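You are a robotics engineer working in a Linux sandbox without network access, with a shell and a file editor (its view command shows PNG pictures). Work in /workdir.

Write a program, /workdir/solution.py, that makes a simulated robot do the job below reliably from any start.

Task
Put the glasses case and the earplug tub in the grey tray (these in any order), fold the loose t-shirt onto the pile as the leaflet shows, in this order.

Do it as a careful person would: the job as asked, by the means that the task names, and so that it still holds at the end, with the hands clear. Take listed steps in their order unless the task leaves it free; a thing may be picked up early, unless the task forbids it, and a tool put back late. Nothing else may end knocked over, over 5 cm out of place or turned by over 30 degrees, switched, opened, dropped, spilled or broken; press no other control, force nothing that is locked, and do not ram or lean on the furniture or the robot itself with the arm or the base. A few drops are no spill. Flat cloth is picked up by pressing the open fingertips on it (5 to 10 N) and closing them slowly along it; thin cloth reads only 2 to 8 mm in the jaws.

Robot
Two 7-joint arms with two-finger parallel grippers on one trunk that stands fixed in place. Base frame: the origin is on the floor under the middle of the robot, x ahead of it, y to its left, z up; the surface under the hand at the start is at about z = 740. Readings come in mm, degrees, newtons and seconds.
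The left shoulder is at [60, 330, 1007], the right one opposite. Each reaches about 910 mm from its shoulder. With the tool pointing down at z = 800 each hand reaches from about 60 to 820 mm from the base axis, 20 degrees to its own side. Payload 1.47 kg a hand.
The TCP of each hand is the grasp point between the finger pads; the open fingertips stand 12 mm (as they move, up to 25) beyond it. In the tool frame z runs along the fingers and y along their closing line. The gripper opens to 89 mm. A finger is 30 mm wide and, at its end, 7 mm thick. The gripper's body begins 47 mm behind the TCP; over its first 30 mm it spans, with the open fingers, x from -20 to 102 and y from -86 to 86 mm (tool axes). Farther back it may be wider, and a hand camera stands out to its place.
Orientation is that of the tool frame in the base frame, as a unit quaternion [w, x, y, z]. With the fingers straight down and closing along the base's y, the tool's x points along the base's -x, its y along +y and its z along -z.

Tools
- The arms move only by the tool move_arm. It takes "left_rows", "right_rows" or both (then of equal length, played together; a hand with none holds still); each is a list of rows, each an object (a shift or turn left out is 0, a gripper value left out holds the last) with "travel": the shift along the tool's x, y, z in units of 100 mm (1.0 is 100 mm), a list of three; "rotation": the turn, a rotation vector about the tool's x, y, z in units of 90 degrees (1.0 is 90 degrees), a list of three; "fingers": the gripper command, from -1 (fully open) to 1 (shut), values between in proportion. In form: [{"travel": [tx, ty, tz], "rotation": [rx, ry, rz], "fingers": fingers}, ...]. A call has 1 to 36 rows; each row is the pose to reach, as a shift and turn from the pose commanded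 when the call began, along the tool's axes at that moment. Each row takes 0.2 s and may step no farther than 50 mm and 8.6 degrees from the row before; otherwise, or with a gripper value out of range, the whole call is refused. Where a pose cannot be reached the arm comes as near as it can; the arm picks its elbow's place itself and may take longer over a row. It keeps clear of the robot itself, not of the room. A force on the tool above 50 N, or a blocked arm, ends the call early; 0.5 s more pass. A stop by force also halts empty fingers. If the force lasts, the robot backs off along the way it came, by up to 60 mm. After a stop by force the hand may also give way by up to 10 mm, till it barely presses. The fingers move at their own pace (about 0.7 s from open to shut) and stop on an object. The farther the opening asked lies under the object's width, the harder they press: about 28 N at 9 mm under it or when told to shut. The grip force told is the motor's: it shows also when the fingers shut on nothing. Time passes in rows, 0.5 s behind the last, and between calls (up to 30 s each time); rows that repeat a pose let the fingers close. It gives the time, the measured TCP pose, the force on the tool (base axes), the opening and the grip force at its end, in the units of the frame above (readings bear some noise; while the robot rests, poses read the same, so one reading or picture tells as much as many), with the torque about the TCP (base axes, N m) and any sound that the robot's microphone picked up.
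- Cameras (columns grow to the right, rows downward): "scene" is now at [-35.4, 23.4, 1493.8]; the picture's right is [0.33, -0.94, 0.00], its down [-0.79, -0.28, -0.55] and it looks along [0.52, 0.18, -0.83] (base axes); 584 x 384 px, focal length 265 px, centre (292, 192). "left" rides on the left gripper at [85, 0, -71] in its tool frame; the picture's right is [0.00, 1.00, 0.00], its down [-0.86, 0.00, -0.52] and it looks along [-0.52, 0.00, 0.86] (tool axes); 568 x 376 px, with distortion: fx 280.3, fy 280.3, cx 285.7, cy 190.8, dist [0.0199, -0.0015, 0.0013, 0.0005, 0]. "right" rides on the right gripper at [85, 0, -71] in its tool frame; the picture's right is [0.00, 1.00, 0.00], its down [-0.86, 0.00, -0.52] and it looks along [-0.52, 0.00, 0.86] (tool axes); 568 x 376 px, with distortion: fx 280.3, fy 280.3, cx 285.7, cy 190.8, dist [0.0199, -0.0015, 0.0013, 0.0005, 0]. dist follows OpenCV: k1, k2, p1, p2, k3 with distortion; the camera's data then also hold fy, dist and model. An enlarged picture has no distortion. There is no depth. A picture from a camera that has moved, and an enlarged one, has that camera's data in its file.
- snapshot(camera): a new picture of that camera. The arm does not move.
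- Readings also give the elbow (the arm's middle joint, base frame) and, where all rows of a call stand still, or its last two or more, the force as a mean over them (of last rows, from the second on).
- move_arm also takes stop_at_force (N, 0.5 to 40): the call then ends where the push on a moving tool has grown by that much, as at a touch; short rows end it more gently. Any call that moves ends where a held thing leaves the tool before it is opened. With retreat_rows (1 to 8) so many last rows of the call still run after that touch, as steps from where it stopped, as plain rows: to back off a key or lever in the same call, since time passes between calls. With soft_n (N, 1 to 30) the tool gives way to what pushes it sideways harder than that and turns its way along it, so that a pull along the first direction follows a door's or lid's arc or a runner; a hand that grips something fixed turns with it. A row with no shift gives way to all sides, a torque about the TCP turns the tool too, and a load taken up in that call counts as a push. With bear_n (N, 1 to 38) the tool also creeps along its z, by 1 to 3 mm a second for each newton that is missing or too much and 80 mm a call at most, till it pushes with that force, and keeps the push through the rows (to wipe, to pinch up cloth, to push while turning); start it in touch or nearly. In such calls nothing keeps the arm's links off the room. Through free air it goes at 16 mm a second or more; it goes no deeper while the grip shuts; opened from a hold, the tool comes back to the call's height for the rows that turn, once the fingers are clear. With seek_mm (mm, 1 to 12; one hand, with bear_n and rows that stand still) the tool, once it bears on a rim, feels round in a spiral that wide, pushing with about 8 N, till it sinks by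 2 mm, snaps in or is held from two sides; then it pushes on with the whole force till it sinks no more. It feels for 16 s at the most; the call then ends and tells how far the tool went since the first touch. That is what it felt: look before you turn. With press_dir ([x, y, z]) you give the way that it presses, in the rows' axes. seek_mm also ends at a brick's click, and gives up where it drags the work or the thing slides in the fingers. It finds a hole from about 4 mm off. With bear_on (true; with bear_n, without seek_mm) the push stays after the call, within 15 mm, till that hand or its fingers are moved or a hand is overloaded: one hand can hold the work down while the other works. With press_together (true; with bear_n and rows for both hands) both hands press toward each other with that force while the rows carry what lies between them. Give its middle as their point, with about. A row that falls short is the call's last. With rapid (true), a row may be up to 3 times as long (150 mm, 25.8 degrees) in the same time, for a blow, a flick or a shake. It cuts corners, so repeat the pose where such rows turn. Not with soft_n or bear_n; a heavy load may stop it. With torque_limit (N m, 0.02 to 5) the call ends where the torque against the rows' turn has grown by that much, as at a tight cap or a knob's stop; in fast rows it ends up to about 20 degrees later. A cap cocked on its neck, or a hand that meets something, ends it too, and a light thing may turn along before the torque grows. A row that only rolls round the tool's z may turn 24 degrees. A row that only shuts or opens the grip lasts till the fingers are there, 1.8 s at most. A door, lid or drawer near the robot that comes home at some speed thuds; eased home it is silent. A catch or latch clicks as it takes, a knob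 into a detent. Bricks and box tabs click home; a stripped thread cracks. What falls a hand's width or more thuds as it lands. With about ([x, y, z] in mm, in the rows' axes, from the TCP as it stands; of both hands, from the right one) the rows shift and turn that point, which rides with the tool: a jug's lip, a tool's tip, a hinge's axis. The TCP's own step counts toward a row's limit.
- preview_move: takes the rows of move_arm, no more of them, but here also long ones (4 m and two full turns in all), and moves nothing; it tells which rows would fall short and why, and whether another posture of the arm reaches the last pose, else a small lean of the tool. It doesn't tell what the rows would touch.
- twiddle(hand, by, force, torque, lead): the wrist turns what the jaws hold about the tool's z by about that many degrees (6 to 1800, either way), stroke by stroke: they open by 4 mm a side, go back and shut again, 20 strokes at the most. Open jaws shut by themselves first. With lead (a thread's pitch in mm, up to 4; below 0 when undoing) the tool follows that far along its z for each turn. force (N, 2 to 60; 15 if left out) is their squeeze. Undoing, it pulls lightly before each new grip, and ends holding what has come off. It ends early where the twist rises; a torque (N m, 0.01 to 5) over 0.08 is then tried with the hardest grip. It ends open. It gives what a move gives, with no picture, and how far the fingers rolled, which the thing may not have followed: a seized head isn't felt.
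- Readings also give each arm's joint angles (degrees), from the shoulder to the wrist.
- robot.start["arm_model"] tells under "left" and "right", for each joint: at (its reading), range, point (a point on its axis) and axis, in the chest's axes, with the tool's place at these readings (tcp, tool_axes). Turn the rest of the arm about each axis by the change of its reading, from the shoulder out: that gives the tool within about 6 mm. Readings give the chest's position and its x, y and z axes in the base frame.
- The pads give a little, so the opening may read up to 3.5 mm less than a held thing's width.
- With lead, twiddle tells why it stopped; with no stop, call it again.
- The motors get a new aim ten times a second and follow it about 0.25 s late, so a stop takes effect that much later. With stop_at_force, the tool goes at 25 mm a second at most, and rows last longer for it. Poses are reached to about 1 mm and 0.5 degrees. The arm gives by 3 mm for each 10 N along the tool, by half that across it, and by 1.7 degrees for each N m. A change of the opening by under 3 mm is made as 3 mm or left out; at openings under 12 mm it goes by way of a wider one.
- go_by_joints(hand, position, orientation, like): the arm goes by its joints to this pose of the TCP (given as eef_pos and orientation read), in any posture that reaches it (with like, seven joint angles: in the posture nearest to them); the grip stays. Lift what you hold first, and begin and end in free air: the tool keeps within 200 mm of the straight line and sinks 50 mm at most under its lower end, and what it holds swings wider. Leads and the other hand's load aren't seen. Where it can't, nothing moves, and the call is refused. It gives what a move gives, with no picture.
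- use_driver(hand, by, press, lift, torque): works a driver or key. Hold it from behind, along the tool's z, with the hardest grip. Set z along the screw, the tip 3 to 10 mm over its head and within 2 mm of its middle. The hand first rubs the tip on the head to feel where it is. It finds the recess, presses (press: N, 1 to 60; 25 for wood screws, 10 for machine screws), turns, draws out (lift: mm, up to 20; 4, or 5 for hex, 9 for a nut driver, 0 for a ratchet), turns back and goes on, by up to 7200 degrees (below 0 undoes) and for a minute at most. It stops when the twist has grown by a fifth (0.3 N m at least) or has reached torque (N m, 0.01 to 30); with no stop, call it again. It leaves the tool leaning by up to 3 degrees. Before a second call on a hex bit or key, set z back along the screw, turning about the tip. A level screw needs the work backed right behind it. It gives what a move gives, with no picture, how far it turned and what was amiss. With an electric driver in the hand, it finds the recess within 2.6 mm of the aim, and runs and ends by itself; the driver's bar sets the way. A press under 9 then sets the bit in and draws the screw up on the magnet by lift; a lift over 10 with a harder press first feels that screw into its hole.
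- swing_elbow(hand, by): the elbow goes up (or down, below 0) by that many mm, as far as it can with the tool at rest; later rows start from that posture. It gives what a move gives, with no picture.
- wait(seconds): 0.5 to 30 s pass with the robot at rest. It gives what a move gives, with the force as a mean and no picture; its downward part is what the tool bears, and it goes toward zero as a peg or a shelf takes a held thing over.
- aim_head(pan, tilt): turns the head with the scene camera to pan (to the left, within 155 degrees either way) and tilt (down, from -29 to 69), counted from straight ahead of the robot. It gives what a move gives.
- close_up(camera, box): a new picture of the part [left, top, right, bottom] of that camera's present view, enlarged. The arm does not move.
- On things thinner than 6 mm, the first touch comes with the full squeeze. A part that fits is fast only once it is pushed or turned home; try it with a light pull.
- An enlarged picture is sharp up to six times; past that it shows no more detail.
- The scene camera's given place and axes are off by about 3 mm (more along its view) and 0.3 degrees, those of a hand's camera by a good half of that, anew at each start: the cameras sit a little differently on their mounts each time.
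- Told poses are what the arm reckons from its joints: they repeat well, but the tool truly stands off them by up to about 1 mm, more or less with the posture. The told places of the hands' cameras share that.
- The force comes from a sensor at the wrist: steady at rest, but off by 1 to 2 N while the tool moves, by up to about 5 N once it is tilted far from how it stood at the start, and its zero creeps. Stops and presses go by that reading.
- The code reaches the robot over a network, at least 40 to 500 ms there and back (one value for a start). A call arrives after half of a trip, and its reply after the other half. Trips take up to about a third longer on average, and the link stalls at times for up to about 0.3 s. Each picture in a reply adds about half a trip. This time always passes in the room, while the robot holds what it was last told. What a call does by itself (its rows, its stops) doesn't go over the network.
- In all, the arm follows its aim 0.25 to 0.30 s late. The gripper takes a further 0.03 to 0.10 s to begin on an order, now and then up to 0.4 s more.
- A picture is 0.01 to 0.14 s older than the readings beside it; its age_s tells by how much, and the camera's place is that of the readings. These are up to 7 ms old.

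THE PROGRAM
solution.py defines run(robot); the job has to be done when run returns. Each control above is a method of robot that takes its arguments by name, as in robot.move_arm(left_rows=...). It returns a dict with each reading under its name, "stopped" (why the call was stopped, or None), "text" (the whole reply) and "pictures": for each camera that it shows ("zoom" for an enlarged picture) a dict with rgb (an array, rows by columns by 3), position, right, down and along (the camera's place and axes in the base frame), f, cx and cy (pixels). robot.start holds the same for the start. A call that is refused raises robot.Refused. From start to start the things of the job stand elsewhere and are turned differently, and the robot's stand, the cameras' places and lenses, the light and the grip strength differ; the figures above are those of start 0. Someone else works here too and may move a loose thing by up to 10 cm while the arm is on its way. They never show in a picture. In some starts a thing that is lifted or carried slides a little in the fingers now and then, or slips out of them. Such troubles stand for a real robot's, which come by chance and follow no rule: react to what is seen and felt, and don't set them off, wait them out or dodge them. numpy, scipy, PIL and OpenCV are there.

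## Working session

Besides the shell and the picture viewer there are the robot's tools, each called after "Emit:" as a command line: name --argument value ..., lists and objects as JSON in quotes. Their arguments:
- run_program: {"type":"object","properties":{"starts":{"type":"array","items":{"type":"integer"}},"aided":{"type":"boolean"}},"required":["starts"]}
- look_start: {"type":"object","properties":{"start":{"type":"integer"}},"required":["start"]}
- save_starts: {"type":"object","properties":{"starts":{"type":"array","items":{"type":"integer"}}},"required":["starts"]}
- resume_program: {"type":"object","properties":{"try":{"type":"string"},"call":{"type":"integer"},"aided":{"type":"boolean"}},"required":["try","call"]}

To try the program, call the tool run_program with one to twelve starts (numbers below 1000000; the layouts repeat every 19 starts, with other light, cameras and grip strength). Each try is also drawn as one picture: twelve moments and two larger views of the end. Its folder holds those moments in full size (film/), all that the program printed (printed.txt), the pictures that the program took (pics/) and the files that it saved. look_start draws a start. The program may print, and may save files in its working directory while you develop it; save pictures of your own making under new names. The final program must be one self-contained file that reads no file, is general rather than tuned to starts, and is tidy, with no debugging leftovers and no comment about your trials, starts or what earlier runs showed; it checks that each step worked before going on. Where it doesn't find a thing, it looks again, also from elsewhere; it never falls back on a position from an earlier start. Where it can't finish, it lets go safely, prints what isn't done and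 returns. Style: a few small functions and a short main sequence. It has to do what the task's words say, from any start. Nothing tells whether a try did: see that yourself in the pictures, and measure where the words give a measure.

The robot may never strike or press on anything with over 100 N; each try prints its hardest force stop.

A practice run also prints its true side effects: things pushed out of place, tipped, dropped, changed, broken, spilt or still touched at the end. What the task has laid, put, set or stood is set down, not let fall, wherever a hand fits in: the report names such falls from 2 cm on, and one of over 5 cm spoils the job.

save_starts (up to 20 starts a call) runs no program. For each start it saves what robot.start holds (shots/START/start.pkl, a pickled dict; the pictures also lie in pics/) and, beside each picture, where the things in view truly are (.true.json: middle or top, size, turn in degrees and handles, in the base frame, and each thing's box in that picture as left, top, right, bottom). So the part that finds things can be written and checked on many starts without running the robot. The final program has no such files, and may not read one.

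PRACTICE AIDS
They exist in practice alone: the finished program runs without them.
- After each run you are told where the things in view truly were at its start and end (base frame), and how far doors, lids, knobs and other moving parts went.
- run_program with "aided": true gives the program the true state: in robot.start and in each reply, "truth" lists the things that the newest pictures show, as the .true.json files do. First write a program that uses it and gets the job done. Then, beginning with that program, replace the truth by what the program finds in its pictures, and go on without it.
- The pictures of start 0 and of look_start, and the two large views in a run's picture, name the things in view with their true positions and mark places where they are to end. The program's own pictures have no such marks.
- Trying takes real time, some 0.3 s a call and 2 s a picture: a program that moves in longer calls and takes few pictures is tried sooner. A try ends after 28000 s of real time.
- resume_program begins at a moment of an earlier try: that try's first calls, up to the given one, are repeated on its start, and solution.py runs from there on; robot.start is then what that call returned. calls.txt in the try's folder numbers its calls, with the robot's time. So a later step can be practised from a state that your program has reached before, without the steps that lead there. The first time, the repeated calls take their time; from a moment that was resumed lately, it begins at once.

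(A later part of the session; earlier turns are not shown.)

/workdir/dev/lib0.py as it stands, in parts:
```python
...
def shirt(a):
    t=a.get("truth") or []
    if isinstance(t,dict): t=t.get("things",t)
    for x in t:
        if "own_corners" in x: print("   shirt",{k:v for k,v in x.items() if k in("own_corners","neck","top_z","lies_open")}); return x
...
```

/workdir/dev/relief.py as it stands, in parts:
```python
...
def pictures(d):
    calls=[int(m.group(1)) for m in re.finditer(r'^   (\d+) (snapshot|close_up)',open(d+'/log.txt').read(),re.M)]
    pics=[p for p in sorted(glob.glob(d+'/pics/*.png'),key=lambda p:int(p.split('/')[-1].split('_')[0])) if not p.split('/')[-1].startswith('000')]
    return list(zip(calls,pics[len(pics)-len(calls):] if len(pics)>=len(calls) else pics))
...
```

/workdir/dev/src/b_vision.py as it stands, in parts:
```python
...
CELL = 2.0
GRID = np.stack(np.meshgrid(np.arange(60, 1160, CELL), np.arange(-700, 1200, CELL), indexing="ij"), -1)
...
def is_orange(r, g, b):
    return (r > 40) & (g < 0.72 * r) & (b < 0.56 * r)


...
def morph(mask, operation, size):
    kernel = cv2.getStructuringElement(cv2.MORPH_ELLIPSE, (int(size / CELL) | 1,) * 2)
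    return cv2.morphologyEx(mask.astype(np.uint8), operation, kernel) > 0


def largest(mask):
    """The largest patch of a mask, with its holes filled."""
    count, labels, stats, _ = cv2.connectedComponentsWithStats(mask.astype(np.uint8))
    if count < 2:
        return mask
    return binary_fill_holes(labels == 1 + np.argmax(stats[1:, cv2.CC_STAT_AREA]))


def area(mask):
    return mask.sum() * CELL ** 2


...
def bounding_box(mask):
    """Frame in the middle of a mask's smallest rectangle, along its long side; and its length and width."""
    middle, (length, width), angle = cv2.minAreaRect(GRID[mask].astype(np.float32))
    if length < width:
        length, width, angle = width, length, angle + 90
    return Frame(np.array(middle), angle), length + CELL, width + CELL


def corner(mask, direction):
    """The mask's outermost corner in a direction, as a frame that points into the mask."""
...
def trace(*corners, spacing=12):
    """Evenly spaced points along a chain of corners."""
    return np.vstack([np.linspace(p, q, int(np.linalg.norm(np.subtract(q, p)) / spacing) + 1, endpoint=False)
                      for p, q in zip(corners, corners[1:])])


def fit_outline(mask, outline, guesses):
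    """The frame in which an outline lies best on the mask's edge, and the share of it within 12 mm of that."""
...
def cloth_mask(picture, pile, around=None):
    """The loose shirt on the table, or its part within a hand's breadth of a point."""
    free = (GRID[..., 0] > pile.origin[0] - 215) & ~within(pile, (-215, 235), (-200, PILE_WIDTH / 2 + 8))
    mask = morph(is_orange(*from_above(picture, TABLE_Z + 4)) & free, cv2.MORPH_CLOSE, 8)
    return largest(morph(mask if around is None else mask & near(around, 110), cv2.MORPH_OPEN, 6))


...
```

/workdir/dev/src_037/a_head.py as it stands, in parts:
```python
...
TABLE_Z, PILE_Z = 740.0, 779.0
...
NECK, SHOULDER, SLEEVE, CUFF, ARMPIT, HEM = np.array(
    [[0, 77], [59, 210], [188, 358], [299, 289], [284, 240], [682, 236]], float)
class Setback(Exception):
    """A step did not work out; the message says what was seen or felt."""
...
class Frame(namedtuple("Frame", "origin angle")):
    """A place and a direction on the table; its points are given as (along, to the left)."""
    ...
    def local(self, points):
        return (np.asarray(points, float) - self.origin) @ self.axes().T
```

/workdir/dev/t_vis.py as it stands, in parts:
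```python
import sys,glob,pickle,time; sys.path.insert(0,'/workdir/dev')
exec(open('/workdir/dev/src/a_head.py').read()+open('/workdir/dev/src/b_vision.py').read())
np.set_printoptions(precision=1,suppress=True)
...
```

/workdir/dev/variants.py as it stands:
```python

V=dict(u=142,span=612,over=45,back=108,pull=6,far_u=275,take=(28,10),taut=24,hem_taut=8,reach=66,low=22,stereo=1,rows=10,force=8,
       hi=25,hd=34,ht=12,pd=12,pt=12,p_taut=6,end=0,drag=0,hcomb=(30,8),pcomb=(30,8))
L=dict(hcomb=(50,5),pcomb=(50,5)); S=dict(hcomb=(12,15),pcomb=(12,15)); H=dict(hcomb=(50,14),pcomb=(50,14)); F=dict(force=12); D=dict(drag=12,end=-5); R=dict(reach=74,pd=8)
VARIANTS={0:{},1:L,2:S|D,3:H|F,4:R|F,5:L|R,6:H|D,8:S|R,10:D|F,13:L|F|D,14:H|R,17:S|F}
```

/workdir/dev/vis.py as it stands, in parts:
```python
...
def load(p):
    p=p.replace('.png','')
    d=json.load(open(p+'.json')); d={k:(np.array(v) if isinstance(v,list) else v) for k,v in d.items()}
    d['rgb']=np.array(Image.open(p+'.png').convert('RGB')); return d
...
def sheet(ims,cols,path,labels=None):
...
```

View /tmp/a.png

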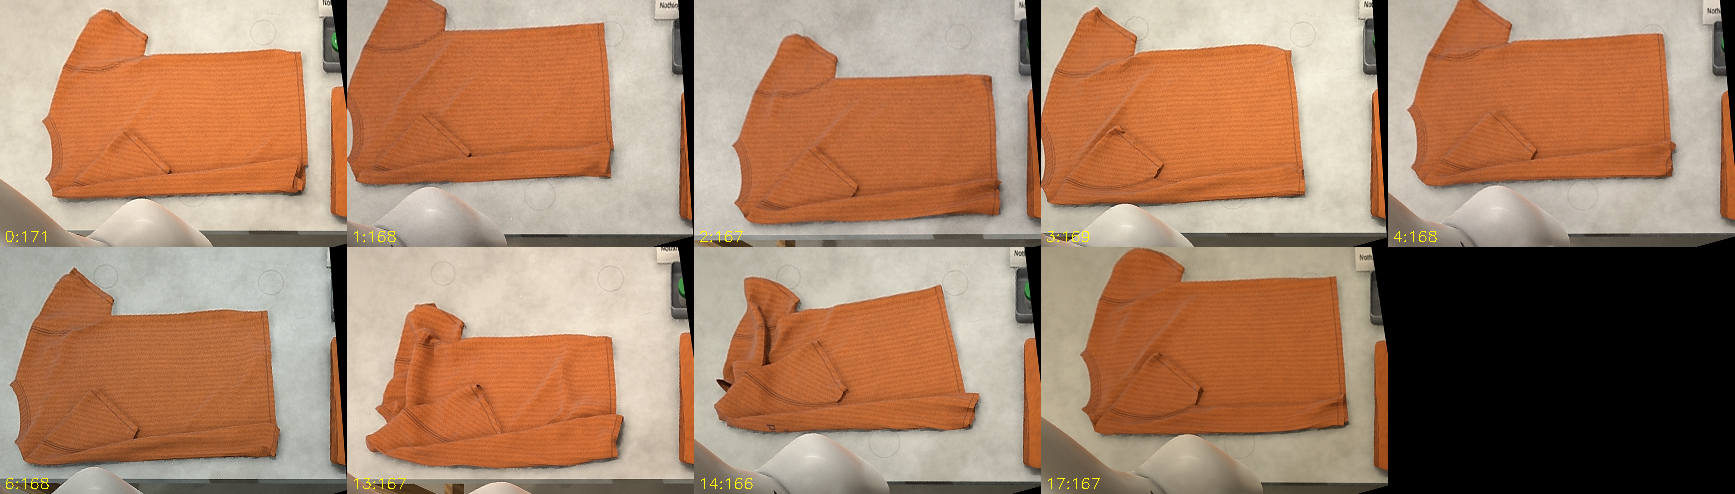

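```bash
cd /workdir; cat dev/hand.py; cat dev/vis.py; for s in 13 14 0 17; do grep -A8 "^> turn_over" runs/038_start$s/log.txt | grep -E "fit_outline|turn_over"; done; python3 dev/hand.py 038 turn_over 13,14,0,17 left
```

```text
"""hand.py RUN step starts camera [nth] [mm/px] [half] [z] -> /tmp/a.png : hand camera picture in a step, from above, with the pinch that follows"""
import sys,glob,re,pickle; sys.path.insert(0,'/workdir/dev')
from vis import *; from relief import pictures
run,step,starts,cams=sys.argv[1:5]; a=sys.argv[5:]+[None]*4
nth=int(a[0] or 0); S=float(a[1] or 0.8); H=float(a[2] or 120); Z=float(a[3] or 744); ims=[];L=[]
for s in starts.split(','):
    d=f'/workdir/runs/{s}' if 'start' in s else f'/workdir/runs/{run}_start{s}'; log=open(d+'/log.txt').read(); at=re.findall(rf'^> {step} @(\d+)',log,re.M)
    if not at: continue
    for cam in cams.split(','):
        P=[(c,p) for c,p in pictures(d) if c>int(at[0]) and cam in p.split('/')[-1]]
        P=[(c,p) for c,p in P if load(p)['position'][2]<1080]
        if len(P)<=nth: continue
        c,p=P[nth]; rest=log[log.index(f'   {c} snapshot'):]
        m=next((np.array(x.split(),float) for x in re.findall(rf'\|{cam[0]} \[([^\]]*)\]',rest) if float(x.split()[2])<800),None)
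        pic=load(p)
        if m is None: m=pic['position']+pic['along']*(pic['position'][2]-744)/-pic['along'][2]
        im=top(pic,z=Z,x=(m[0]-H,m[0]+H),y=(m[1]-H,m[1]+H),s=S,grid=False); cv2.drawMarker(im,(int(H/S),)*2,(0,0,255),cv2.MARKER_CROSS,int(36/S),1)
        ims.append(im); L.append(s+cam[0])
sheet(ims,max(1,1800//ims[0].shape[1]),'/tmp/a.png',L)
import numpy as np, cv2, json
from PIL import Image
def load(p):
    p=p.replace('.png','')
    d=json.load(open(p+'.json')); d={k:(np.array(v) if isinstance(v,list) else v) for k,v in d.items()}
    d['rgb']=np.array(Image.open(p+'.png').convert('RGB')); return d
def project(c,P):
    d=np.asarray(P,float)-c['position']; z=d@c['along']; z=np.where(z>1,z,np.nan)
    x=d@c['right']/z; y=d@c['down']/z
    if 'dist' in c:
        k1,k2,p1,p2,k3=c['dist']; r2=x*x+y*y; r2=np.where(r2<4,r2,np.nan); s=1+k1*r2+k2*r2*r2+k3*r2**3
        x,y=x*s+2*p1*x*y+p2*(r2+2*x*x), y*s+p1*(r2+2*y*y)+2*p2*x*y
    return np.stack([c['cx']+c['f']*x,c['cy']+c.get('fy',c['f'])*y],-1)
def top(c,z=740,x=(100,1200),y=(-900,1300),s=2.0,grid=True):
    X,Y=np.meshgrid(np.arange(x[1],x[0],-s),np.arange(y[1],y[0],-s),indexing='ij')
    uv=np.nan_to_num(project(c,np.stack([X,Y,np.full_like(X,z)],-1)),nan=-10).astype(np.float32)-0.5
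    im=cv2.remap(c['rgb'],uv[...,0],uv[...,1],cv2.INTER_CUBIC)
    if grid:
        o=im.copy()
        for gx in range(int(np.ceil(x[0]/100))*100,int(x[1]),100):
            r=int((x[1]-gx)/s); cv2.line(o,(0,r),(im.shape[1],r),(0,255,255),1)
        for gy in range(int(np.ceil(y[0]/100))*100,int(y[1]),100):
            r=int((y[1]-gy)/s); cv2.line(o,(r,0),(r,im.shape[0]),(0,255,255),1)
        im=cv2.addWeighted(im,0.75,o,0.25,0)
        for gx in range(int(np.ceil(x[0]/100))*100,int(x[1]),100):
            cv2.putText(im,str(gx),(0,int((x[1]-gx)/s)),0,0.4,(0,0,255),1)
        for gy in range(int(np.ceil(y[0]/100))*100,int(y[1]),100):
            cv2.putText(im,str(gy),(int((y[1]-gy)/s),10),0,0.4,(0,0,255),1)
    return im
def sheet(ims,cols,path,labels=None):
    h=max(i.shape[0] for i in ims); w=max(i.shape[1] for i in ims); rows=-(-len(ims)//cols)
    S=np.zeros((rows*h,cols*w,3),np.uint8)
    for k,i in enumerate(ims):
        i=np.ascontiguousarray(i).copy()
        if labels: cv2.putText(i,str(labels[k]),(4,i.shape[0]-6),0,0.5,(255,255,0),1)
        S[k//cols*h:k//cols*h+i.shape[0],k%cols*w:k%cols*w+i.shape[1]]=i
    Image.fromarray(S).save(path)
> turn_over @119 F([ 501. -109.],0.1) F([720. 670.],-138.8)
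> turn_over @121 F([ 400. -162.],0.1) F([695. 632.],-138.8)
> turn_over @124 F([ 449. -112.],0.0) F([692. 624.],-141.3)
> turn_over @121 F([ 400. -102.],0.1) F([657. 673.],-137.3)
```

View /tmp/a.png

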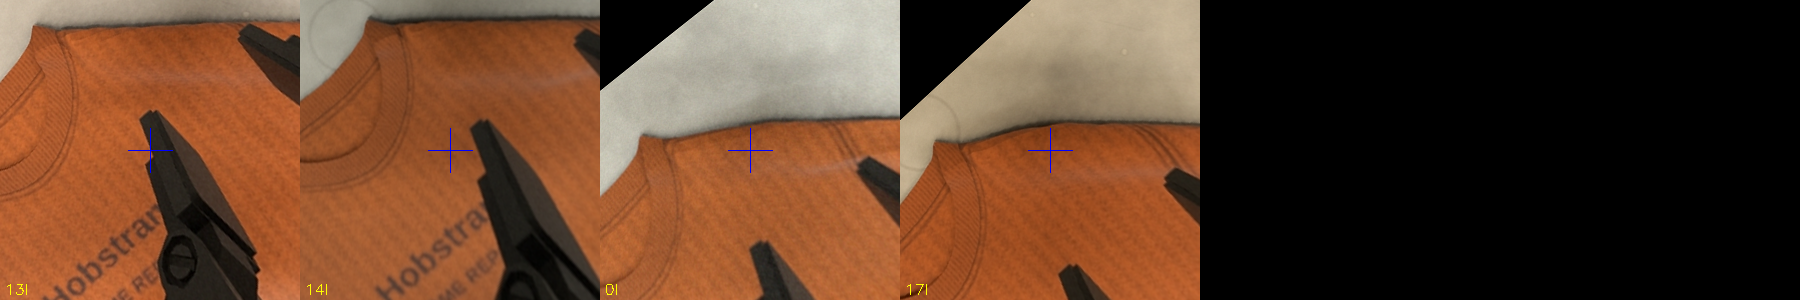

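```bash
cd /workdir; cat dev/relief.py; cat dev/exp.py; cat dev/build.py; cat dev/rs.sh; nproc
```

```text
"""relief.py RUN name starts [mm/px] -> /tmp/b.png : picture and stereo height map"""
import sys,glob,re,pickle; sys.path.insert(0,'/workdir/dev')
from vis import *
def pictures(d):
    calls=[int(m.group(1)) for m in re.finditer(r'^   (\d+) (snapshot|close_up)',open(d+'/log.txt').read(),re.M)]
    pics=[p for p in sorted(glob.glob(d+'/pics/*.png'),key=lambda p:int(p.split('/')[-1].split('_')[0])) if not p.split('/')[-1].startswith('000')]
    return list(zip(calls,pics[len(pics)-len(calls):] if len(pics)>=len(calls) else pics))
def relief(cs,x,y,z0,s=1.5):
    X,Y=np.meshgrid(np.arange(x[1],x[0],-s),np.arange(y[1],y[0],-s),indexing='ij'); zs=np.arange(z0-6,z0+76,2.0); cost=[]; rgbs=[]
    G=[]
    for c in cs:
        g=np.log(c['rgb'].astype(np.float32).sum(2)+30); g=cv2.GaussianBlur(g,(0,0),0.6); g=g-cv2.GaussianBlur(g,(0,0),4); G.append(g/np.sqrt(cv2.GaussianBlur(g*g,(0,0),4)+1e-5))
    for z in zs:
        W=[];R=[]
        for c,g in zip(cs,G):
            uv=np.nan_to_num(project(c,np.stack([X,Y,np.full_like(X,z)],-1)),nan=-10).astype(np.float32)-0.5
            W.append(cv2.remap(g,uv,None,cv2.INTER_CUBIC)); R.append(cv2.remap(c['rgb'],uv,None,cv2.INTER_CUBIC))
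        cost.append(cv2.GaussianBlur(np.var(W,axis=0),(0,0),3.0)); rgbs.append(np.median(R,axis=0).astype(np.uint8))
    k=cv2.medianBlur(np.argmin(cost,0).astype(np.uint8),7); rgb=np.take_along_axis(np.array(rgbs),k[None,...,None].astype(int),0)[0]
    return zs[k]-z0,rgb
if __name__=='__main__':
    run,name=sys.argv[1:3]; S=float(sys.argv[4]) if len(sys.argv)>4 else 1.5; ims=[];L=[]
    for st in sys.argv[3].split(','):
        d=f'/workdir/runs/{st}' if 'start' in st else f'/workdir/runs/{run}_start{st}'
        for nm in name.split(','):
          for at in re.findall(rf'stereo {nm} (\d+)',open(d+'/log.txt').read()):
            cs=[load(p) for c,p in pictures(d) if c>int(at)][:4]; m=np.mean([c['position'] for c in cs],0)
            if nm=='pile': cx,cy=m[0],m[1]-155; x,y,z0=(cx-220,cx+220),(cy-190,cy+190),779
            elif nm=='packet': cx,cy=m[0]-150,m[1]; x,y,z0=(cx-180,cx+180),(cy-220,cy+220),740
            else: cx,cy=m[0]-150,m[1]-20; x,y,z0=(cx-180,cx+180),(cy-370,cy+380),740
            h,rgb=relief(cs,x,y,z0,S); r,g,b=np.moveaxis(rgb.astype(float),-1,0); mask=(g<0.72*r)&(b<0.56*r)&(r>40)
            mask=cv2.erode(mask.astype(np.uint8),np.ones((3,3)))>0
            col=cv2.applyColorMap(np.clip(h*255/60,0,255).astype(np.uint8),cv2.COLORMAP_TURBO)[...,::-1]*mask[...,None]
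            if nm=='pile': cv2.rectangle(rgb,(int(47/S),int(39/S)),(int(333/S),int(401/S)),(0,0,255),1)
            col=np.ascontiguousarray(col); col[:8,:240]=cv2.applyColorMap((np.arange(240)//40*40+20).astype(np.uint8)[None].repeat(8,0),cv2.COLORMAP_TURBO)[...,::-1][:,:col.shape[1]]
            hh=h[mask&(h>6)] if nm=='pile' else h[mask]
            ims.append(np.hstack([rgb,col])); L.append(f"{st} med{np.median(hh):.0f} p95 {np.percentile(hh,95):.0f} p99 {np.percentile(hh,99):.0f}")
    sheet(ims,max(1,2000//max(i.shape[1] for i in ims)),'/tmp/b.png',L); print(L)
"""exp.py RUNDIRS(last n or list) -> /tmp/a.png : for each resumed try: hem hanging, packet relief, hanging packet, pile relief"""
import sys,glob,re,pickle,os; sys.path.insert(0,'/workdir/dev')
from vis import *; from relief import pictures, relief
a=sys.argv[1]; runs=sorted(os.listdir('/workdir/runs'))
runs=runs[-int(a):] if a.isdigit() and len(a)<3 else [r for r in runs if any(r.startswith(x) and (len(x)==3 or r==x) for x in a.split(','))]
S=float(sys.argv[2]) if len(sys.argv)>2 else 1.6; Hh=int(440/S); rows=[]
def fit(im): return cv2.resize(im,(int(im.shape[1]*Hh/im.shape[0]),Hh),interpolation=cv2.INTER_AREA)
for r in runs:
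    d='/workdir/runs/'+r; log=open(d+'/log.txt').read(); P=pictures(d); row=[]; txt=r
    for at in re.findall(r'> fold_hem @(\d+)',log)[-1:]:
        Z=[p for c,p in P if c>int(at) and 'zoom' in p]; m=re.findall(r'= measure_strip \(F\(\[ *(\S+) +(\S+?)\]',log[log.rindex('> fold_hem'):])
        if Z and m: cx,cy=map(float,m[0]); row.append(fit(np.ascontiguousarray(np.rot90(top(load(Z[0]),z=748,x=(cx-180,cx+180),y=(cy-370,cy+370),s=S,grid=False),-1))))
    for nm in ('packet','pile'):
        for at,cx,cy in re.findall(rf'stereo {nm} (\d+) (\S+) (\S+)',log)[-1:]:
            cx,cy=float(cx),float(cy)
            Z=[p for c,p in P if c<=int(at) and 'zoom' in p]
            if nm=='pile' and len(Z)>=3: row+=[fit(load(Z[-1])['rgb'][:,110:-110])]
            cs=[load(p) for c,p in P if c>int(at)][:4]; m=np.mean([c['position'] for c in cs],0)
            if nm=='pile': x,y,z0=(cx-220,cx+220),(cy-190,cy+190),779
            else: x,y,z0=(cx-180,cx+180),(cy-220,cy+220),740
            h,rgb=relief(cs,x,y,z0,S); R,G,B=np.moveaxis(rgb.astype(float),-1,0); mask=(G<0.72*R)&(B<0.56*R)&(R>40)
            mask=cv2.erode(mask.astype(np.uint8),np.ones((3,3)))>0
            col=np.ascontiguousarray(cv2.applyColorMap(np.clip(h*255/60,0,255).astype(np.uint8),cv2.COLORMAP_TURBO)[...,::-1]*mask[...,None])
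            if nm=='pile':
                for im in (rgb,col): cv2.rectangle(im,(int(47/S),int(39/S)),(int(333/S),int(401/S)),(0,0,255) if im is rgb else (255,255,255),1)
            else: rgb,col=(np.ascontiguousarray(np.rot90(i,-1)) for i in (rgb,col))
            col[:5,:120]=cv2.applyColorMap((np.arange(120)//20*42+21).astype(np.uint8)[None].repeat(5,0),cv2.COLORMAP_TURBO)[...,::-1]
            row+=[fit(rgb),fit(col)]
    w=re.findall(r'(?:first|lifted) (\S+ \S+)',log); t=re.findall(r"truth (.*)",log)
    print(r,'jaws',w,'hang',re.findall(r'hanging \S+ (\d+)\S* (\S+) (\S+)',log),'| size',re.findall(r'size (\d+ \d+)',log),'|',re.sub(r"[\[\]'{}]|\.0|own_","",t[-1]) if t else '', re.findall(r'Setback.*|\w+Error.*',log)[-1:])
    if row:
        row=np.ascontiguousarray(np.hstack(row)); cv2.putText(row,r,(4,20),0,0.6,(255,0,255),2); rows.append(row)
W=max(r.shape[1] for r in rows); Image.fromarray(np.vstack([np.pad(r,((0,3),(0,W-r.shape[1]),(0,0))) for r in rows])).save('/tmp/a.png')
"""build.py final | dev [extra.py] | resume TRY step@call 'code' [extra.py]"""
import sys,glob,pickle
src=''.join(open(f).read() for f in sorted(glob.glob('/workdir/dev/src/[a-y]_*.py')))
mode=sys.argv[1]
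if mode!='final':
    resume=None; extra=sys.argv[2:] 
    if mode=='resume':
        S=pickle.load(open(f'/workdir/runs/{sys.argv[2]}/steps.pkl','rb')); s=S[sys.argv[3]]
        resume=dict(call=int(sys.argv[3].split('@')[1]),aims=s['aims'],openings=s['openings'],pile=s['frames'][0],code=sys.argv[4],start=int(sys.argv[2].split('start')[1])); extra=sys.argv[5:]
    for e in extra: src+='\n\n'+open(e).read()
    import json; ids={n:pickle.load(open(f'/workdir/shots/{n}/start.pkl','rb'))['right_eef_pos'] for n in range(19)}
    ids={n:[float(x) for x in v] for n,v in ids.items()}
    src+=open('/workdir/dev/variants.py').read()
    src+=f'''
IDS={ids!r}
RESUME={resume!r}
STEPS="locate_pile stow pick_up set_down trail stretch_out free_hem turn_over spread_face_down fold_far_side fold_hem lay_on_pile measure_strip fold_shirt check_result straighten"
VALUES="find_pile fit_tray find_thing find_shirt print_contrast tauten"
'''+open('/workdir/dev/src/z_dev.py').read()
open('/workdir/solution.py','w').write(src); compile(src,'s','exec'); print(len(src.splitlines()),'lines')
#!/bin/bash
# rs.sh TRY step@call 'V overrides' ['code']
python3 /workdir/dev/build.py resume $1 $2 "V.update($3);_log(V);${4:-lay_on_pile(arms,pile,*fold_hem(arms,pile));view_pile(arms,pile)}"
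2
```

```bash
cd /workdir; cat > dev/t_final.py <<'EOF'
import sys,re,time,glob; sys.path.insert(0,'/workdir/dev')
import numpy as np, cv2
from vis import load, sheet
from relief import pictures
src=''.join(open(f).read() for f in sorted(glob.glob('/workdir/dev/src/[a-y]_*.py')))+open('/workdir/dev/variants.py').read()
G={'_log':lambda *a:None}; exec(src,G); globals().update({k:v for k,v in G.items() if k not in('load','sheet','pictures','__name__')})
import pickle
ims=[];L=[]
for r in sys.argv[1].split(','):
    d='/workdir/runs/'+r; log=open(d+'/log.txt').read(); P=pictures(d)
    o,a=next(v['frames'][0] for v in pickle.load(open(d+'/steps.pkl','rb')).values() if v['frames']); pile=Frame(np.array(o),a)
    for m in re.finditer(r'stereo pile (\d+)',log):
        at=int(m.group(1)); cs=[load(p) for c,p in P if c>at][:4]
        t=time.time(); h,rgb=relief(cs,pile); t=time.time()-t
        tz=re.findall(r"top_z': (\d+)",log[m.start():])
        M=measures(h,rgb); print(r,f'{t:.1f}s','top',int(tz[0])-779 if tz else None,{k:np.round(v,2).tolist() for k,v in M.items()}, flaws(h,rgb) if 'flaws' in G else '')
        col=cv2.applyColorMap(np.clip(h*255/60,0,255).astype(np.uint8),cv2.COLORMAP_TURBO)[...,::-1]*is_orange(*rgb)[...,None]
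        im=np.hstack([np.moveaxis(rgb,0,-1).clip(0,255).astype(np.uint8)[::-1,::-1],col[::-1,::-1]]); ims.append(im); L.append(r)
sheet(ims,4,'/tmp/a.png',L)
EOF
cp -r dev/src dev/src_038
python3 - <<'EOF'
p='/workdir/dev/src/b_vision.py'; s=open(p).read()
s+='''

def edge_point(mask, shirt, out):
    """The point on a shirt's upper edge that lies so far out from its middle line, in the shirt's frame."""
    along, across = shirt.local(GRID[mask]).T
    lane = np.abs(across - out) < 4
    if not lane.any():
        raise Setback("no cloth where the shoulder should be")
    return np.array([along[lane].min(), out])


def relief(pictures, pile):
    """Heights above the pile and colours on the pile's grid: at each point the height at which the pictures agree best."""
    def weave(picture):
        light = np.log(picture["rgb"].sum(2, dtype=np.float32) + 30)
        fine = cv2.GaussianBlur(light, (0, 0), 0.6) - cv2.GaussianBlur(light, (0, 0), 4)
        return np.dstack([fine / np.sqrt(cv2.GaussianBlur(fine * fine, (0, 0), 4) + 1e-5), picture["rgb"].astype(np.float32)])

    images, levels, costs, colours = list(map(weave, pictures)), np.arange(-42, 80, 2.0), [], []
    for level in levels:
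        points = np.dstack([pile.at(PILE_GRID), np.full(PILE_GRID.shape[:2], PILE_Z + level)])
        views = np.array([cv2.remap(image, project(picture, points).astype(np.float32) - 0.5, None, cv2.INTER_CUBIC)
                          for picture, image in zip(pictures, images)])
        costs.append(cv2.GaussianBlur(views[..., 0].var(0), (0, 0), 2.5))
        colours.append(np.median(views[..., 1:], 0))
    best = cv2.medianBlur(np.argmin(costs, 0).astype(np.uint8), 7)
    return levels[best], np.moveaxis(np.take_along_axis(np.array(colours), best[None, ..., None], 0)[0], -1, 0)


def measures(heights, colours):
    cloth = morph(is_orange(*colours), cv2.MORPH_OPEN, 8)
    top = largest(morph(cloth & (heights > 7), cv2.MORPH_OPEN, 12))
    along, across = PILE_GRID[top].T
    inner = morph(top, cv2.MORPH_ERODE, 12)
    level = np.median(heights[inner])
    shade = colours[0] / np.maximum(cv2.morphologyEx(colours[0], cv2.MORPH_CLOSE, np.ones((13, 13))), 1)
    ink = (shade < 0.8) & morph(top, cv2.MORPH_ERODE, 40) & (PILE_GRID[..., 0] < 50)
    return dict(ends=(along.min(), along.max()), sides=(across.min(), across.max()), level=level,
                peak=np.percentile(heights[inner], [95, 99, 100]) - level, fill=area(top) / (np.ptp(along) * np.ptp(across)),
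                ink=(area(ink), *np.median(PILE_GRID[ink], 0)) if ink.any() else 0)
'''
s=s.replace('''

def project(''','''
PILE_GRID = np.stack(np.meshgrid(np.arange(-240, 240, CELL), np.arange(-200, 200, CELL), indexing="ij"), -1)


def project(''',1).replace('-1)\n\nPILE_GRID','-1)\nPILE_GRID')
open(p,'w').write(s)
EOF
python3 dev/t_final.py 038_start0,038_start1,038_start2,038_start3,038_start4,038_start6,038_start13,038_start17,037_start1,037_start2,037_start3,037_start4,037_start6,037_start8,037_start14,037_start5
```

```text
038_start0 0.9s top 47 {'ends': [-168.0, 172.0], 'sides': [-152.0, 138.0], 'level': 22.0, 'peak': [10.0, 14.0, 16.0], 'fill': 0.87, 'ink': [2220.0, -10.0, -12.0]} 
038_start1 0.9s top 45 {'ends': [-174.0, 164.0], 'sides': [-140.0, 138.0], 'level': 26.0, 'peak': [10.0, 12.0, 16.0], 'fill': 0.92, 'ink': [2308.0, -14.0, 16.0]} 
038_start2 0.9s top 56 {'ends': [-168.0, 156.0], 'sides': [-146.0, 122.0], 'level': 24.0, 'peak': [10.0, 16.0, 24.0], 'fill': 0.92, 'ink': [2316.0, -18.0, -6.0]} 
038_start3 0.9s top 40 {'ends': [-182.0, 164.0], 'sides': [-142.0, 136.0], 'level': 26.0, 'peak': [10.0, 12.0, 14.0], 'fill': 0.88, 'ink': [2156.0, -24.0, 16.0]} 
038_start4 0.9s top 52 {'ends': [-174.0, 158.0], 'sides': [-138.0, 136.0], 'level': 22.0, 'peak': [10.0, 22.0, 26.0], 'fill': 0.9, 'ink': [2304.0, -24.0, 0.0]} 
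038_start6 0.9s top 42 {'ends': [-170.0, 176.0], 'sides': [-140.0, 134.0], 'level': 26.0, 'peak': [10.0, 18.0, 20.0], 'fill': 0.9, 'ink': [2396.0, -8.0, 6.0]} 
038_start13 0.9s top 46 {'ends': [-170.0, 172.0], 'sides': [-148.0, 128.0], 'level': 28.0, 'peak': [14.0, 18.0, 34.0], 'fill': 0.88, 'ink': [1948.0, -2.0, -58.0]} 
038_start17 0.9s top 48 {'ends': [-186.0, 158.0], 'sides': [-138.0, 132.0], 'level': 28.0, 'peak': [16.0, 20.0, 22.0], 'fill': 0.9, 'ink': [2400.0, -32.0, 20.0]} 
037_start1 0.9s top 62 {'ends': [-176.0, 150.0], 'sides': [-168.0, 130.0], 'level': 26.0, 'peak': [16.0, 20.0, 34.0], 'fill': 0.88, 'ink': [2304.0, -30.0, -10.0]} 
037_start2 0.9s top 46 {'ends': [-198.0, 152.0], 'sides': [-180.0, 132.0], 'level': 26.0, 'peak': [14.0, 16.0, 40.0], 'fill': 0.79, 'ink': [2488.0, -46.0, -6.0]} 
037_start3 0.9s top 52 {'ends': [-180.0, 156.0], 'sides': [-160.0, 138.0], 'level': 24.0, 'peak': [10.0, 18.0, 38.0], 'fill': 0.87, 'ink': [2132.0, -40.0, 18.0]} 
037_start4 0.9s top 45 {'ends': [-176.0, 152.0], 'sides': [-148.0, 134.0], 'level': 24.0, 'peak': [12.0, 14.0, 24.0], 'fill': 0.92, 'ink': [2300.0, -32.0, 14.0]} 
037_start6 0.9s top 45 {'ends': [-180.0, 152.0], 'sides': [-138.0, 148.0], 'level': 28.0, 'peak': [14.0, 20.0, 48.0], 'fill': 0.87, 'ink': [2416.0, -34.0, 12.0]} 
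037_start8 0.9s top 49 {'ends': [-178.0, 156.0], 'sides': [-142.0, 148.0], 'level': 22.0, 'peak': [12.0, 16.0, 18.0], 'fill': 0.89, 'ink': [2380.0, -30.0, -4.0]} 
037_start14 0.9s top 43 {'ends': [-190.0, 156.0], 'sides': [-164.0, 130.0], 'level': 30.0, 'peak': [10.0, 14.0, 42.0], 'fill': 0.85, 'ink': [2316.0, -44.0, -4.0]} 
037_start5 0.9s top 63 {'ends': [-220.0, 146.0], 'sides': [-182.0, 134.0], 'level': 20.0, 'peak': [34.0, 42.0, 46.0], 'fill': 0.82, 'ink': [3720.0, -110.0, 16.0]} 
```

View /tmp/a.png

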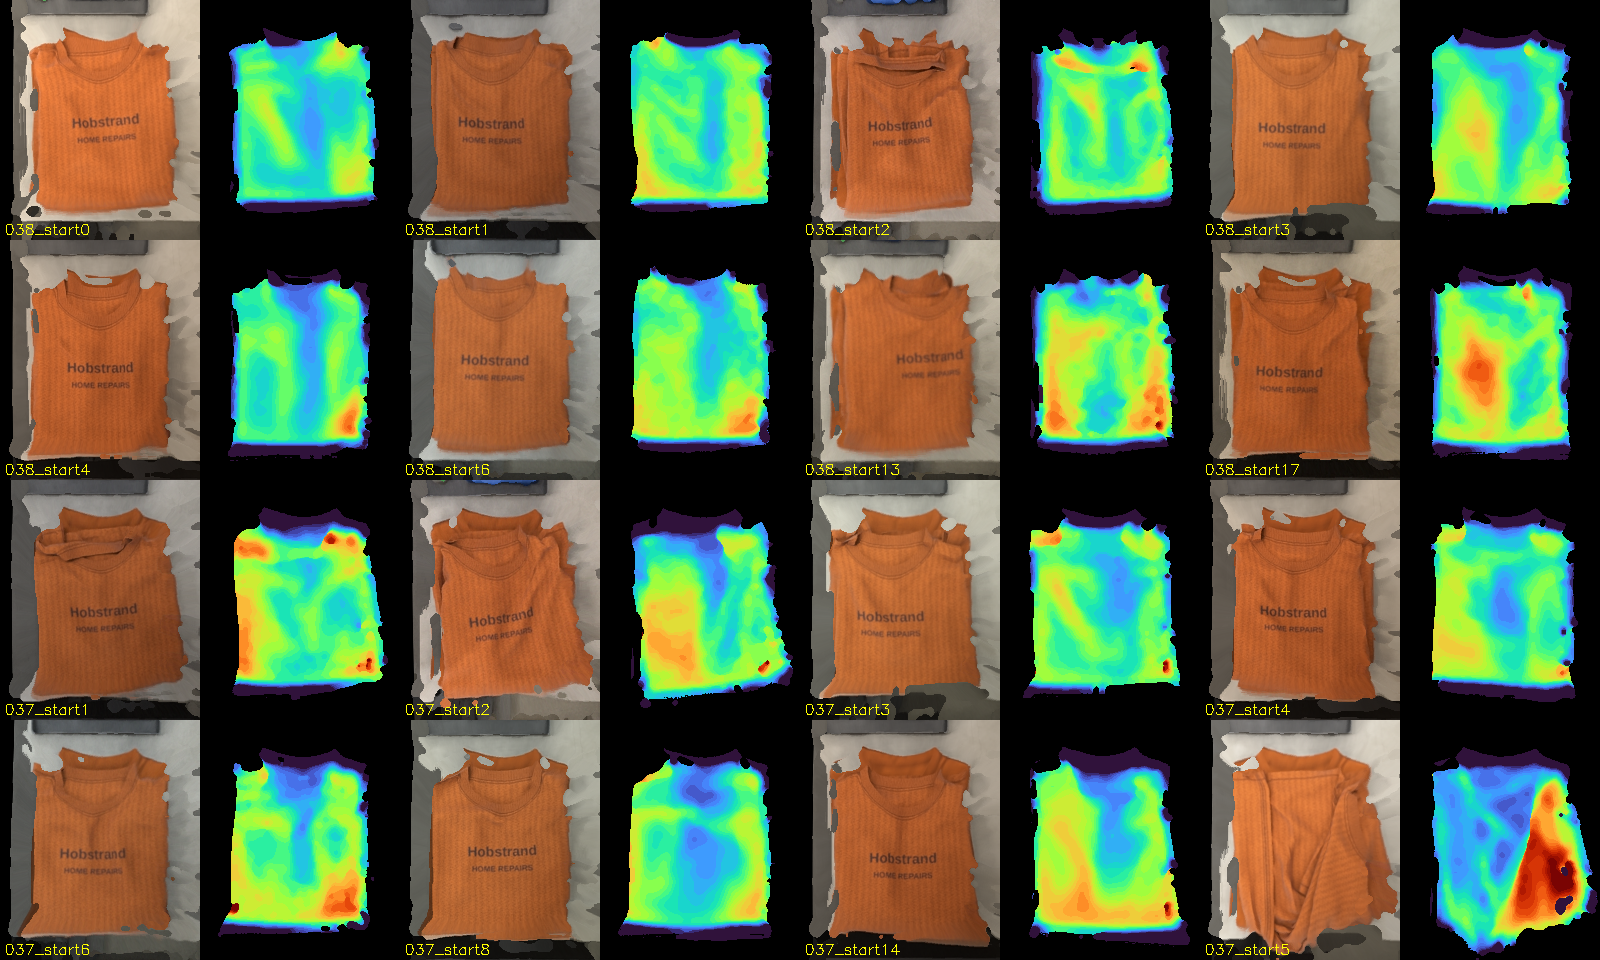

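```bash
cd /workdir; cat > dev/t_gates.py <<'EOF'
import sys,re,time,glob,pickle; sys.path.insert(0,'/workdir/dev')
import numpy as np, cv2
from vis import load, sheet, top
from relief import pictures
src=''.join(open(f).read() for f in sorted(glob.glob('/workdir/dev/src/[a-y]_*.py')))+open('/workdir/dev/variants.py').read()
G={'_log':lambda *a:None}; exec(src,G); globals().update({k:v for k,v in G.items() if k not in('load','sheet','pictures','__name__')})
for d in sorted(sum([glob.glob(f'/workdir/runs/{r}_start*') for r in sys.argv[1].split(',')],[])):
    log=open(d+'/log.txt').read(); P=pictures(d); S=pickle.load(open(d+'/steps.pkl','rb'))
    o,a=next(v['frames'][0] for v in S.values() if v['frames']); pile=Frame(np.array(o),a); out=d.split('/')[-1]
    for k,v in S.items():
        at=int(k.split('@')[1])
        if k.startswith('turn_over'):
            shirt=Frame(np.array(v['frames'][1][0]),v['frames'][1][1]); p=next(p for c,p in P if c>at and 'left' in p.split('/')[-1])
            seen=cloth_mask(load(p),pile,shirt.at((49,142)))
            old=shirt.local(fit_outline(seen, trace(NECK + (8, -20), NECK, SHOULDER, (3 * SHOULDER + SLEEVE) / 4), [shirt])[0].at((49,142)))
            neck=shirt.local(corner(seen,shirt.angle+180).origin); new=edge_point(seen,shirt,neck[1]+65)+(20,0)
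            out+=f' old {np.round(old)} new {np.round(new)}'
            z=next((p for c,p in P if c>at and 'zoom' in p),None)
            if z:
                mask=cloth_mask(load(z),pile)
                t = trace(NECK * (1, -1), (22, -30), (22, 30), NECK, SHOULDER, (3 * SHOULDER + SLEEVE) / 4)
                guesses = [Frame(corner(mask, angle + 35).origin - Frame(0, angle).at(HEM), angle) for angle in range(-150, -80, 15)]
                sh, match = fit_outline(mask, np.vstack([t, trace((7 * ARMPIT + HEM) / 8, HEM)]), guesses)
                cm=np.linalg.norm(fit_outline(mask, t, [sh])[0].origin - sh.origin); hm=np.linalg.norm(corner(mask, sh.angle + 35).origin - sh.at(HEM))
                al,ac=sh.local(GRID[mask]).T; st=np.arange(100,660,50); ns=[ac[np.abs(al-v)<20].min() if (np.abs(al-v)<20).any() else 0 for v in st]
                out+=f' | match {match:.2f} cm {cm:.0f} hm {hm:.0f} near {ns[0]:.0f} {ns[5]:.0f} {ns[-1]:.0f} len {al.min():.0f} {al.max():.0f}'
        if k.startswith('measure_strip'):
            z=next(p for c,p in P if c>at and 'zoom' in p); mask=cloth_mask(load(z),pile); f,l,w=bounding_box(mask); out+=f' | strip {l:.0f} {w:.0f} fill {area(mask)/l/w:.2f}'
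    print(out)
EOF
python3 dev/t_gates.py 037,038; python3 dev/t_final.py 038_start5,038_start8 2>&1 | tail -3
```

```text
037_start0
037_start1 old [ 66. 141.] new [ 69. 154.] | match 0.97 cm 9 hm 34 near -150 -154 -149 len 1 689 | strip 686 297 fill 0.93 | strip 356 324 fill 0.90
037_start10 old [ 68. 138.] new [ 67. 148.] | match 1.00 cm 4 hm 9 near -146 -167 -190 len -9 690 | strip 704 315 fill 0.87 | strip 357 328 fill 0.87
037_start13 old [ 56. 145.] new [ 61. 158.] | match 1.00 cm 1 hm 12 near -137 -141 -142 len -7 693 | strip 699 308 fill 0.91 | strip 362 318 fill 0.89
037_start14 old [ 62. 144.] new [ 64. 157.] | match 1.00 cm 7 hm 10 near -135 -157 -160 len -0 687 | strip 687 286 fill 0.90 | strip 357 303 fill 0.87
037_start17 old [ 53. 138.] new [ 49. 143.] | match 1.00 cm 1 hm 10 near -117 -124 -128 len -9 697 | strip 703 277 fill 0.89 | strip 350 290 fill 0.90
037_start2 old [ 41. 144.] new [ 43. 157.] | match 1.00 cm 6 hm 22 near -154 -153 -141 len 0 678 | strip 693 292 fill 0.90 | strip 351 308 fill 0.88
037_start3 old [ 57. 147.] new [ 57. 152.] | match 1.00 cm 5 hm 12 near -146 -161 -154 len 0 680 | strip 687 293 fill 0.91 | strip 349 314 fill 0.88
037_start4 old [ 49. 143.] new [ 50. 151.] | match 1.00 cm 4 hm 15 near -130 -151 -157 len 2 682 | strip 678 300 fill 0.91 | strip 349 314 fill 0.86
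037_start5 old [ 61. 142.] new [ 66. 155.] | match 1.00 cm 3 hm 2 near -127 -127 -133 len 2 690 | strip 692 292 fill 0.94 | strip 360 332 fill 0.88
037_start6 old [ 54. 147.] new [ 51. 154.] | match 1.00 cm 7 hm 12 near -143 -140 -135 len 1 682 | strip 685 284 fill 0.93 | strip 360 301 fill 0.90
037_start8 old [ 58. 141.] new [ 59. 153.] | match 1.00 cm 1 hm 17 near -122 -127 -139 len -0 696 | strip 693 288 fill 0.93 | strip 358 308 fill 0.90
038_start0 old [ 63. 135.] new [ 62. 139.] | match 1.00 cm 1 hm 10 near -125 -127 -135 len 2 684 | strip 694 278 fill 0.91
038_start1 old [ 64. 142.] new [ 62. 144.] | match 1.00 cm 2 hm 5 near -144 -153 -161 len 2 693 | strip 695 289 fill 0.92
038_start10 old [ 62. 141.] new [ 60. 145.] | match 1.00 cm 7 hm 9 near -140 -146 -156 len 1 690
038_start13 old [141.  76.] new [ 80. 137.] | match 0.78 cm 6 hm 68 near -80 -99 -0 len -32 635 | strip 677 281 fill 0.84
038_start14 old [125.  59.] new [ 78. 144.] | match 0.77 cm 59 hm 75 near -62 -97 -122 len -19 661
038_start17 old [ 51. 143.] new [ 44. 143.] | match 1.00 cm 2 hm 11 near -144 -155 -156 len -4 684 | strip 682 259 fill 0.91
038_start2 old [ 50. 137.] new [ 48. 141.] | match 1.00 cm 3 hm 11 near -130 -132 -127 len 0 690 | strip 689 259 fill 0.91
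038_start3 old [ 61. 144.] new [ 59. 147.] | match 0.95 cm 4 hm 28 near -137 -155 -164 len -1 685 | strip 692 284 fill 0.90
038_start4 old [ 50. 131.] new [ 51. 140.] | match 1.00 cm 4 hm 10 near -121 -123 -135 len 2 688 | strip 683 268 fill 0.93
038_start5
038_start6 old [ 56. 142.] new [ 54. 147.] | match 1.00 cm 1 hm 10 near -135 -138 -146 len 2 690 | strip 679 270 fill 0.93
038_start8
    return umr_minimum(a, axis, None, out, keepdims, initial, where)
ValueError: zero-size array to reduction operation minimum which has no identity
```

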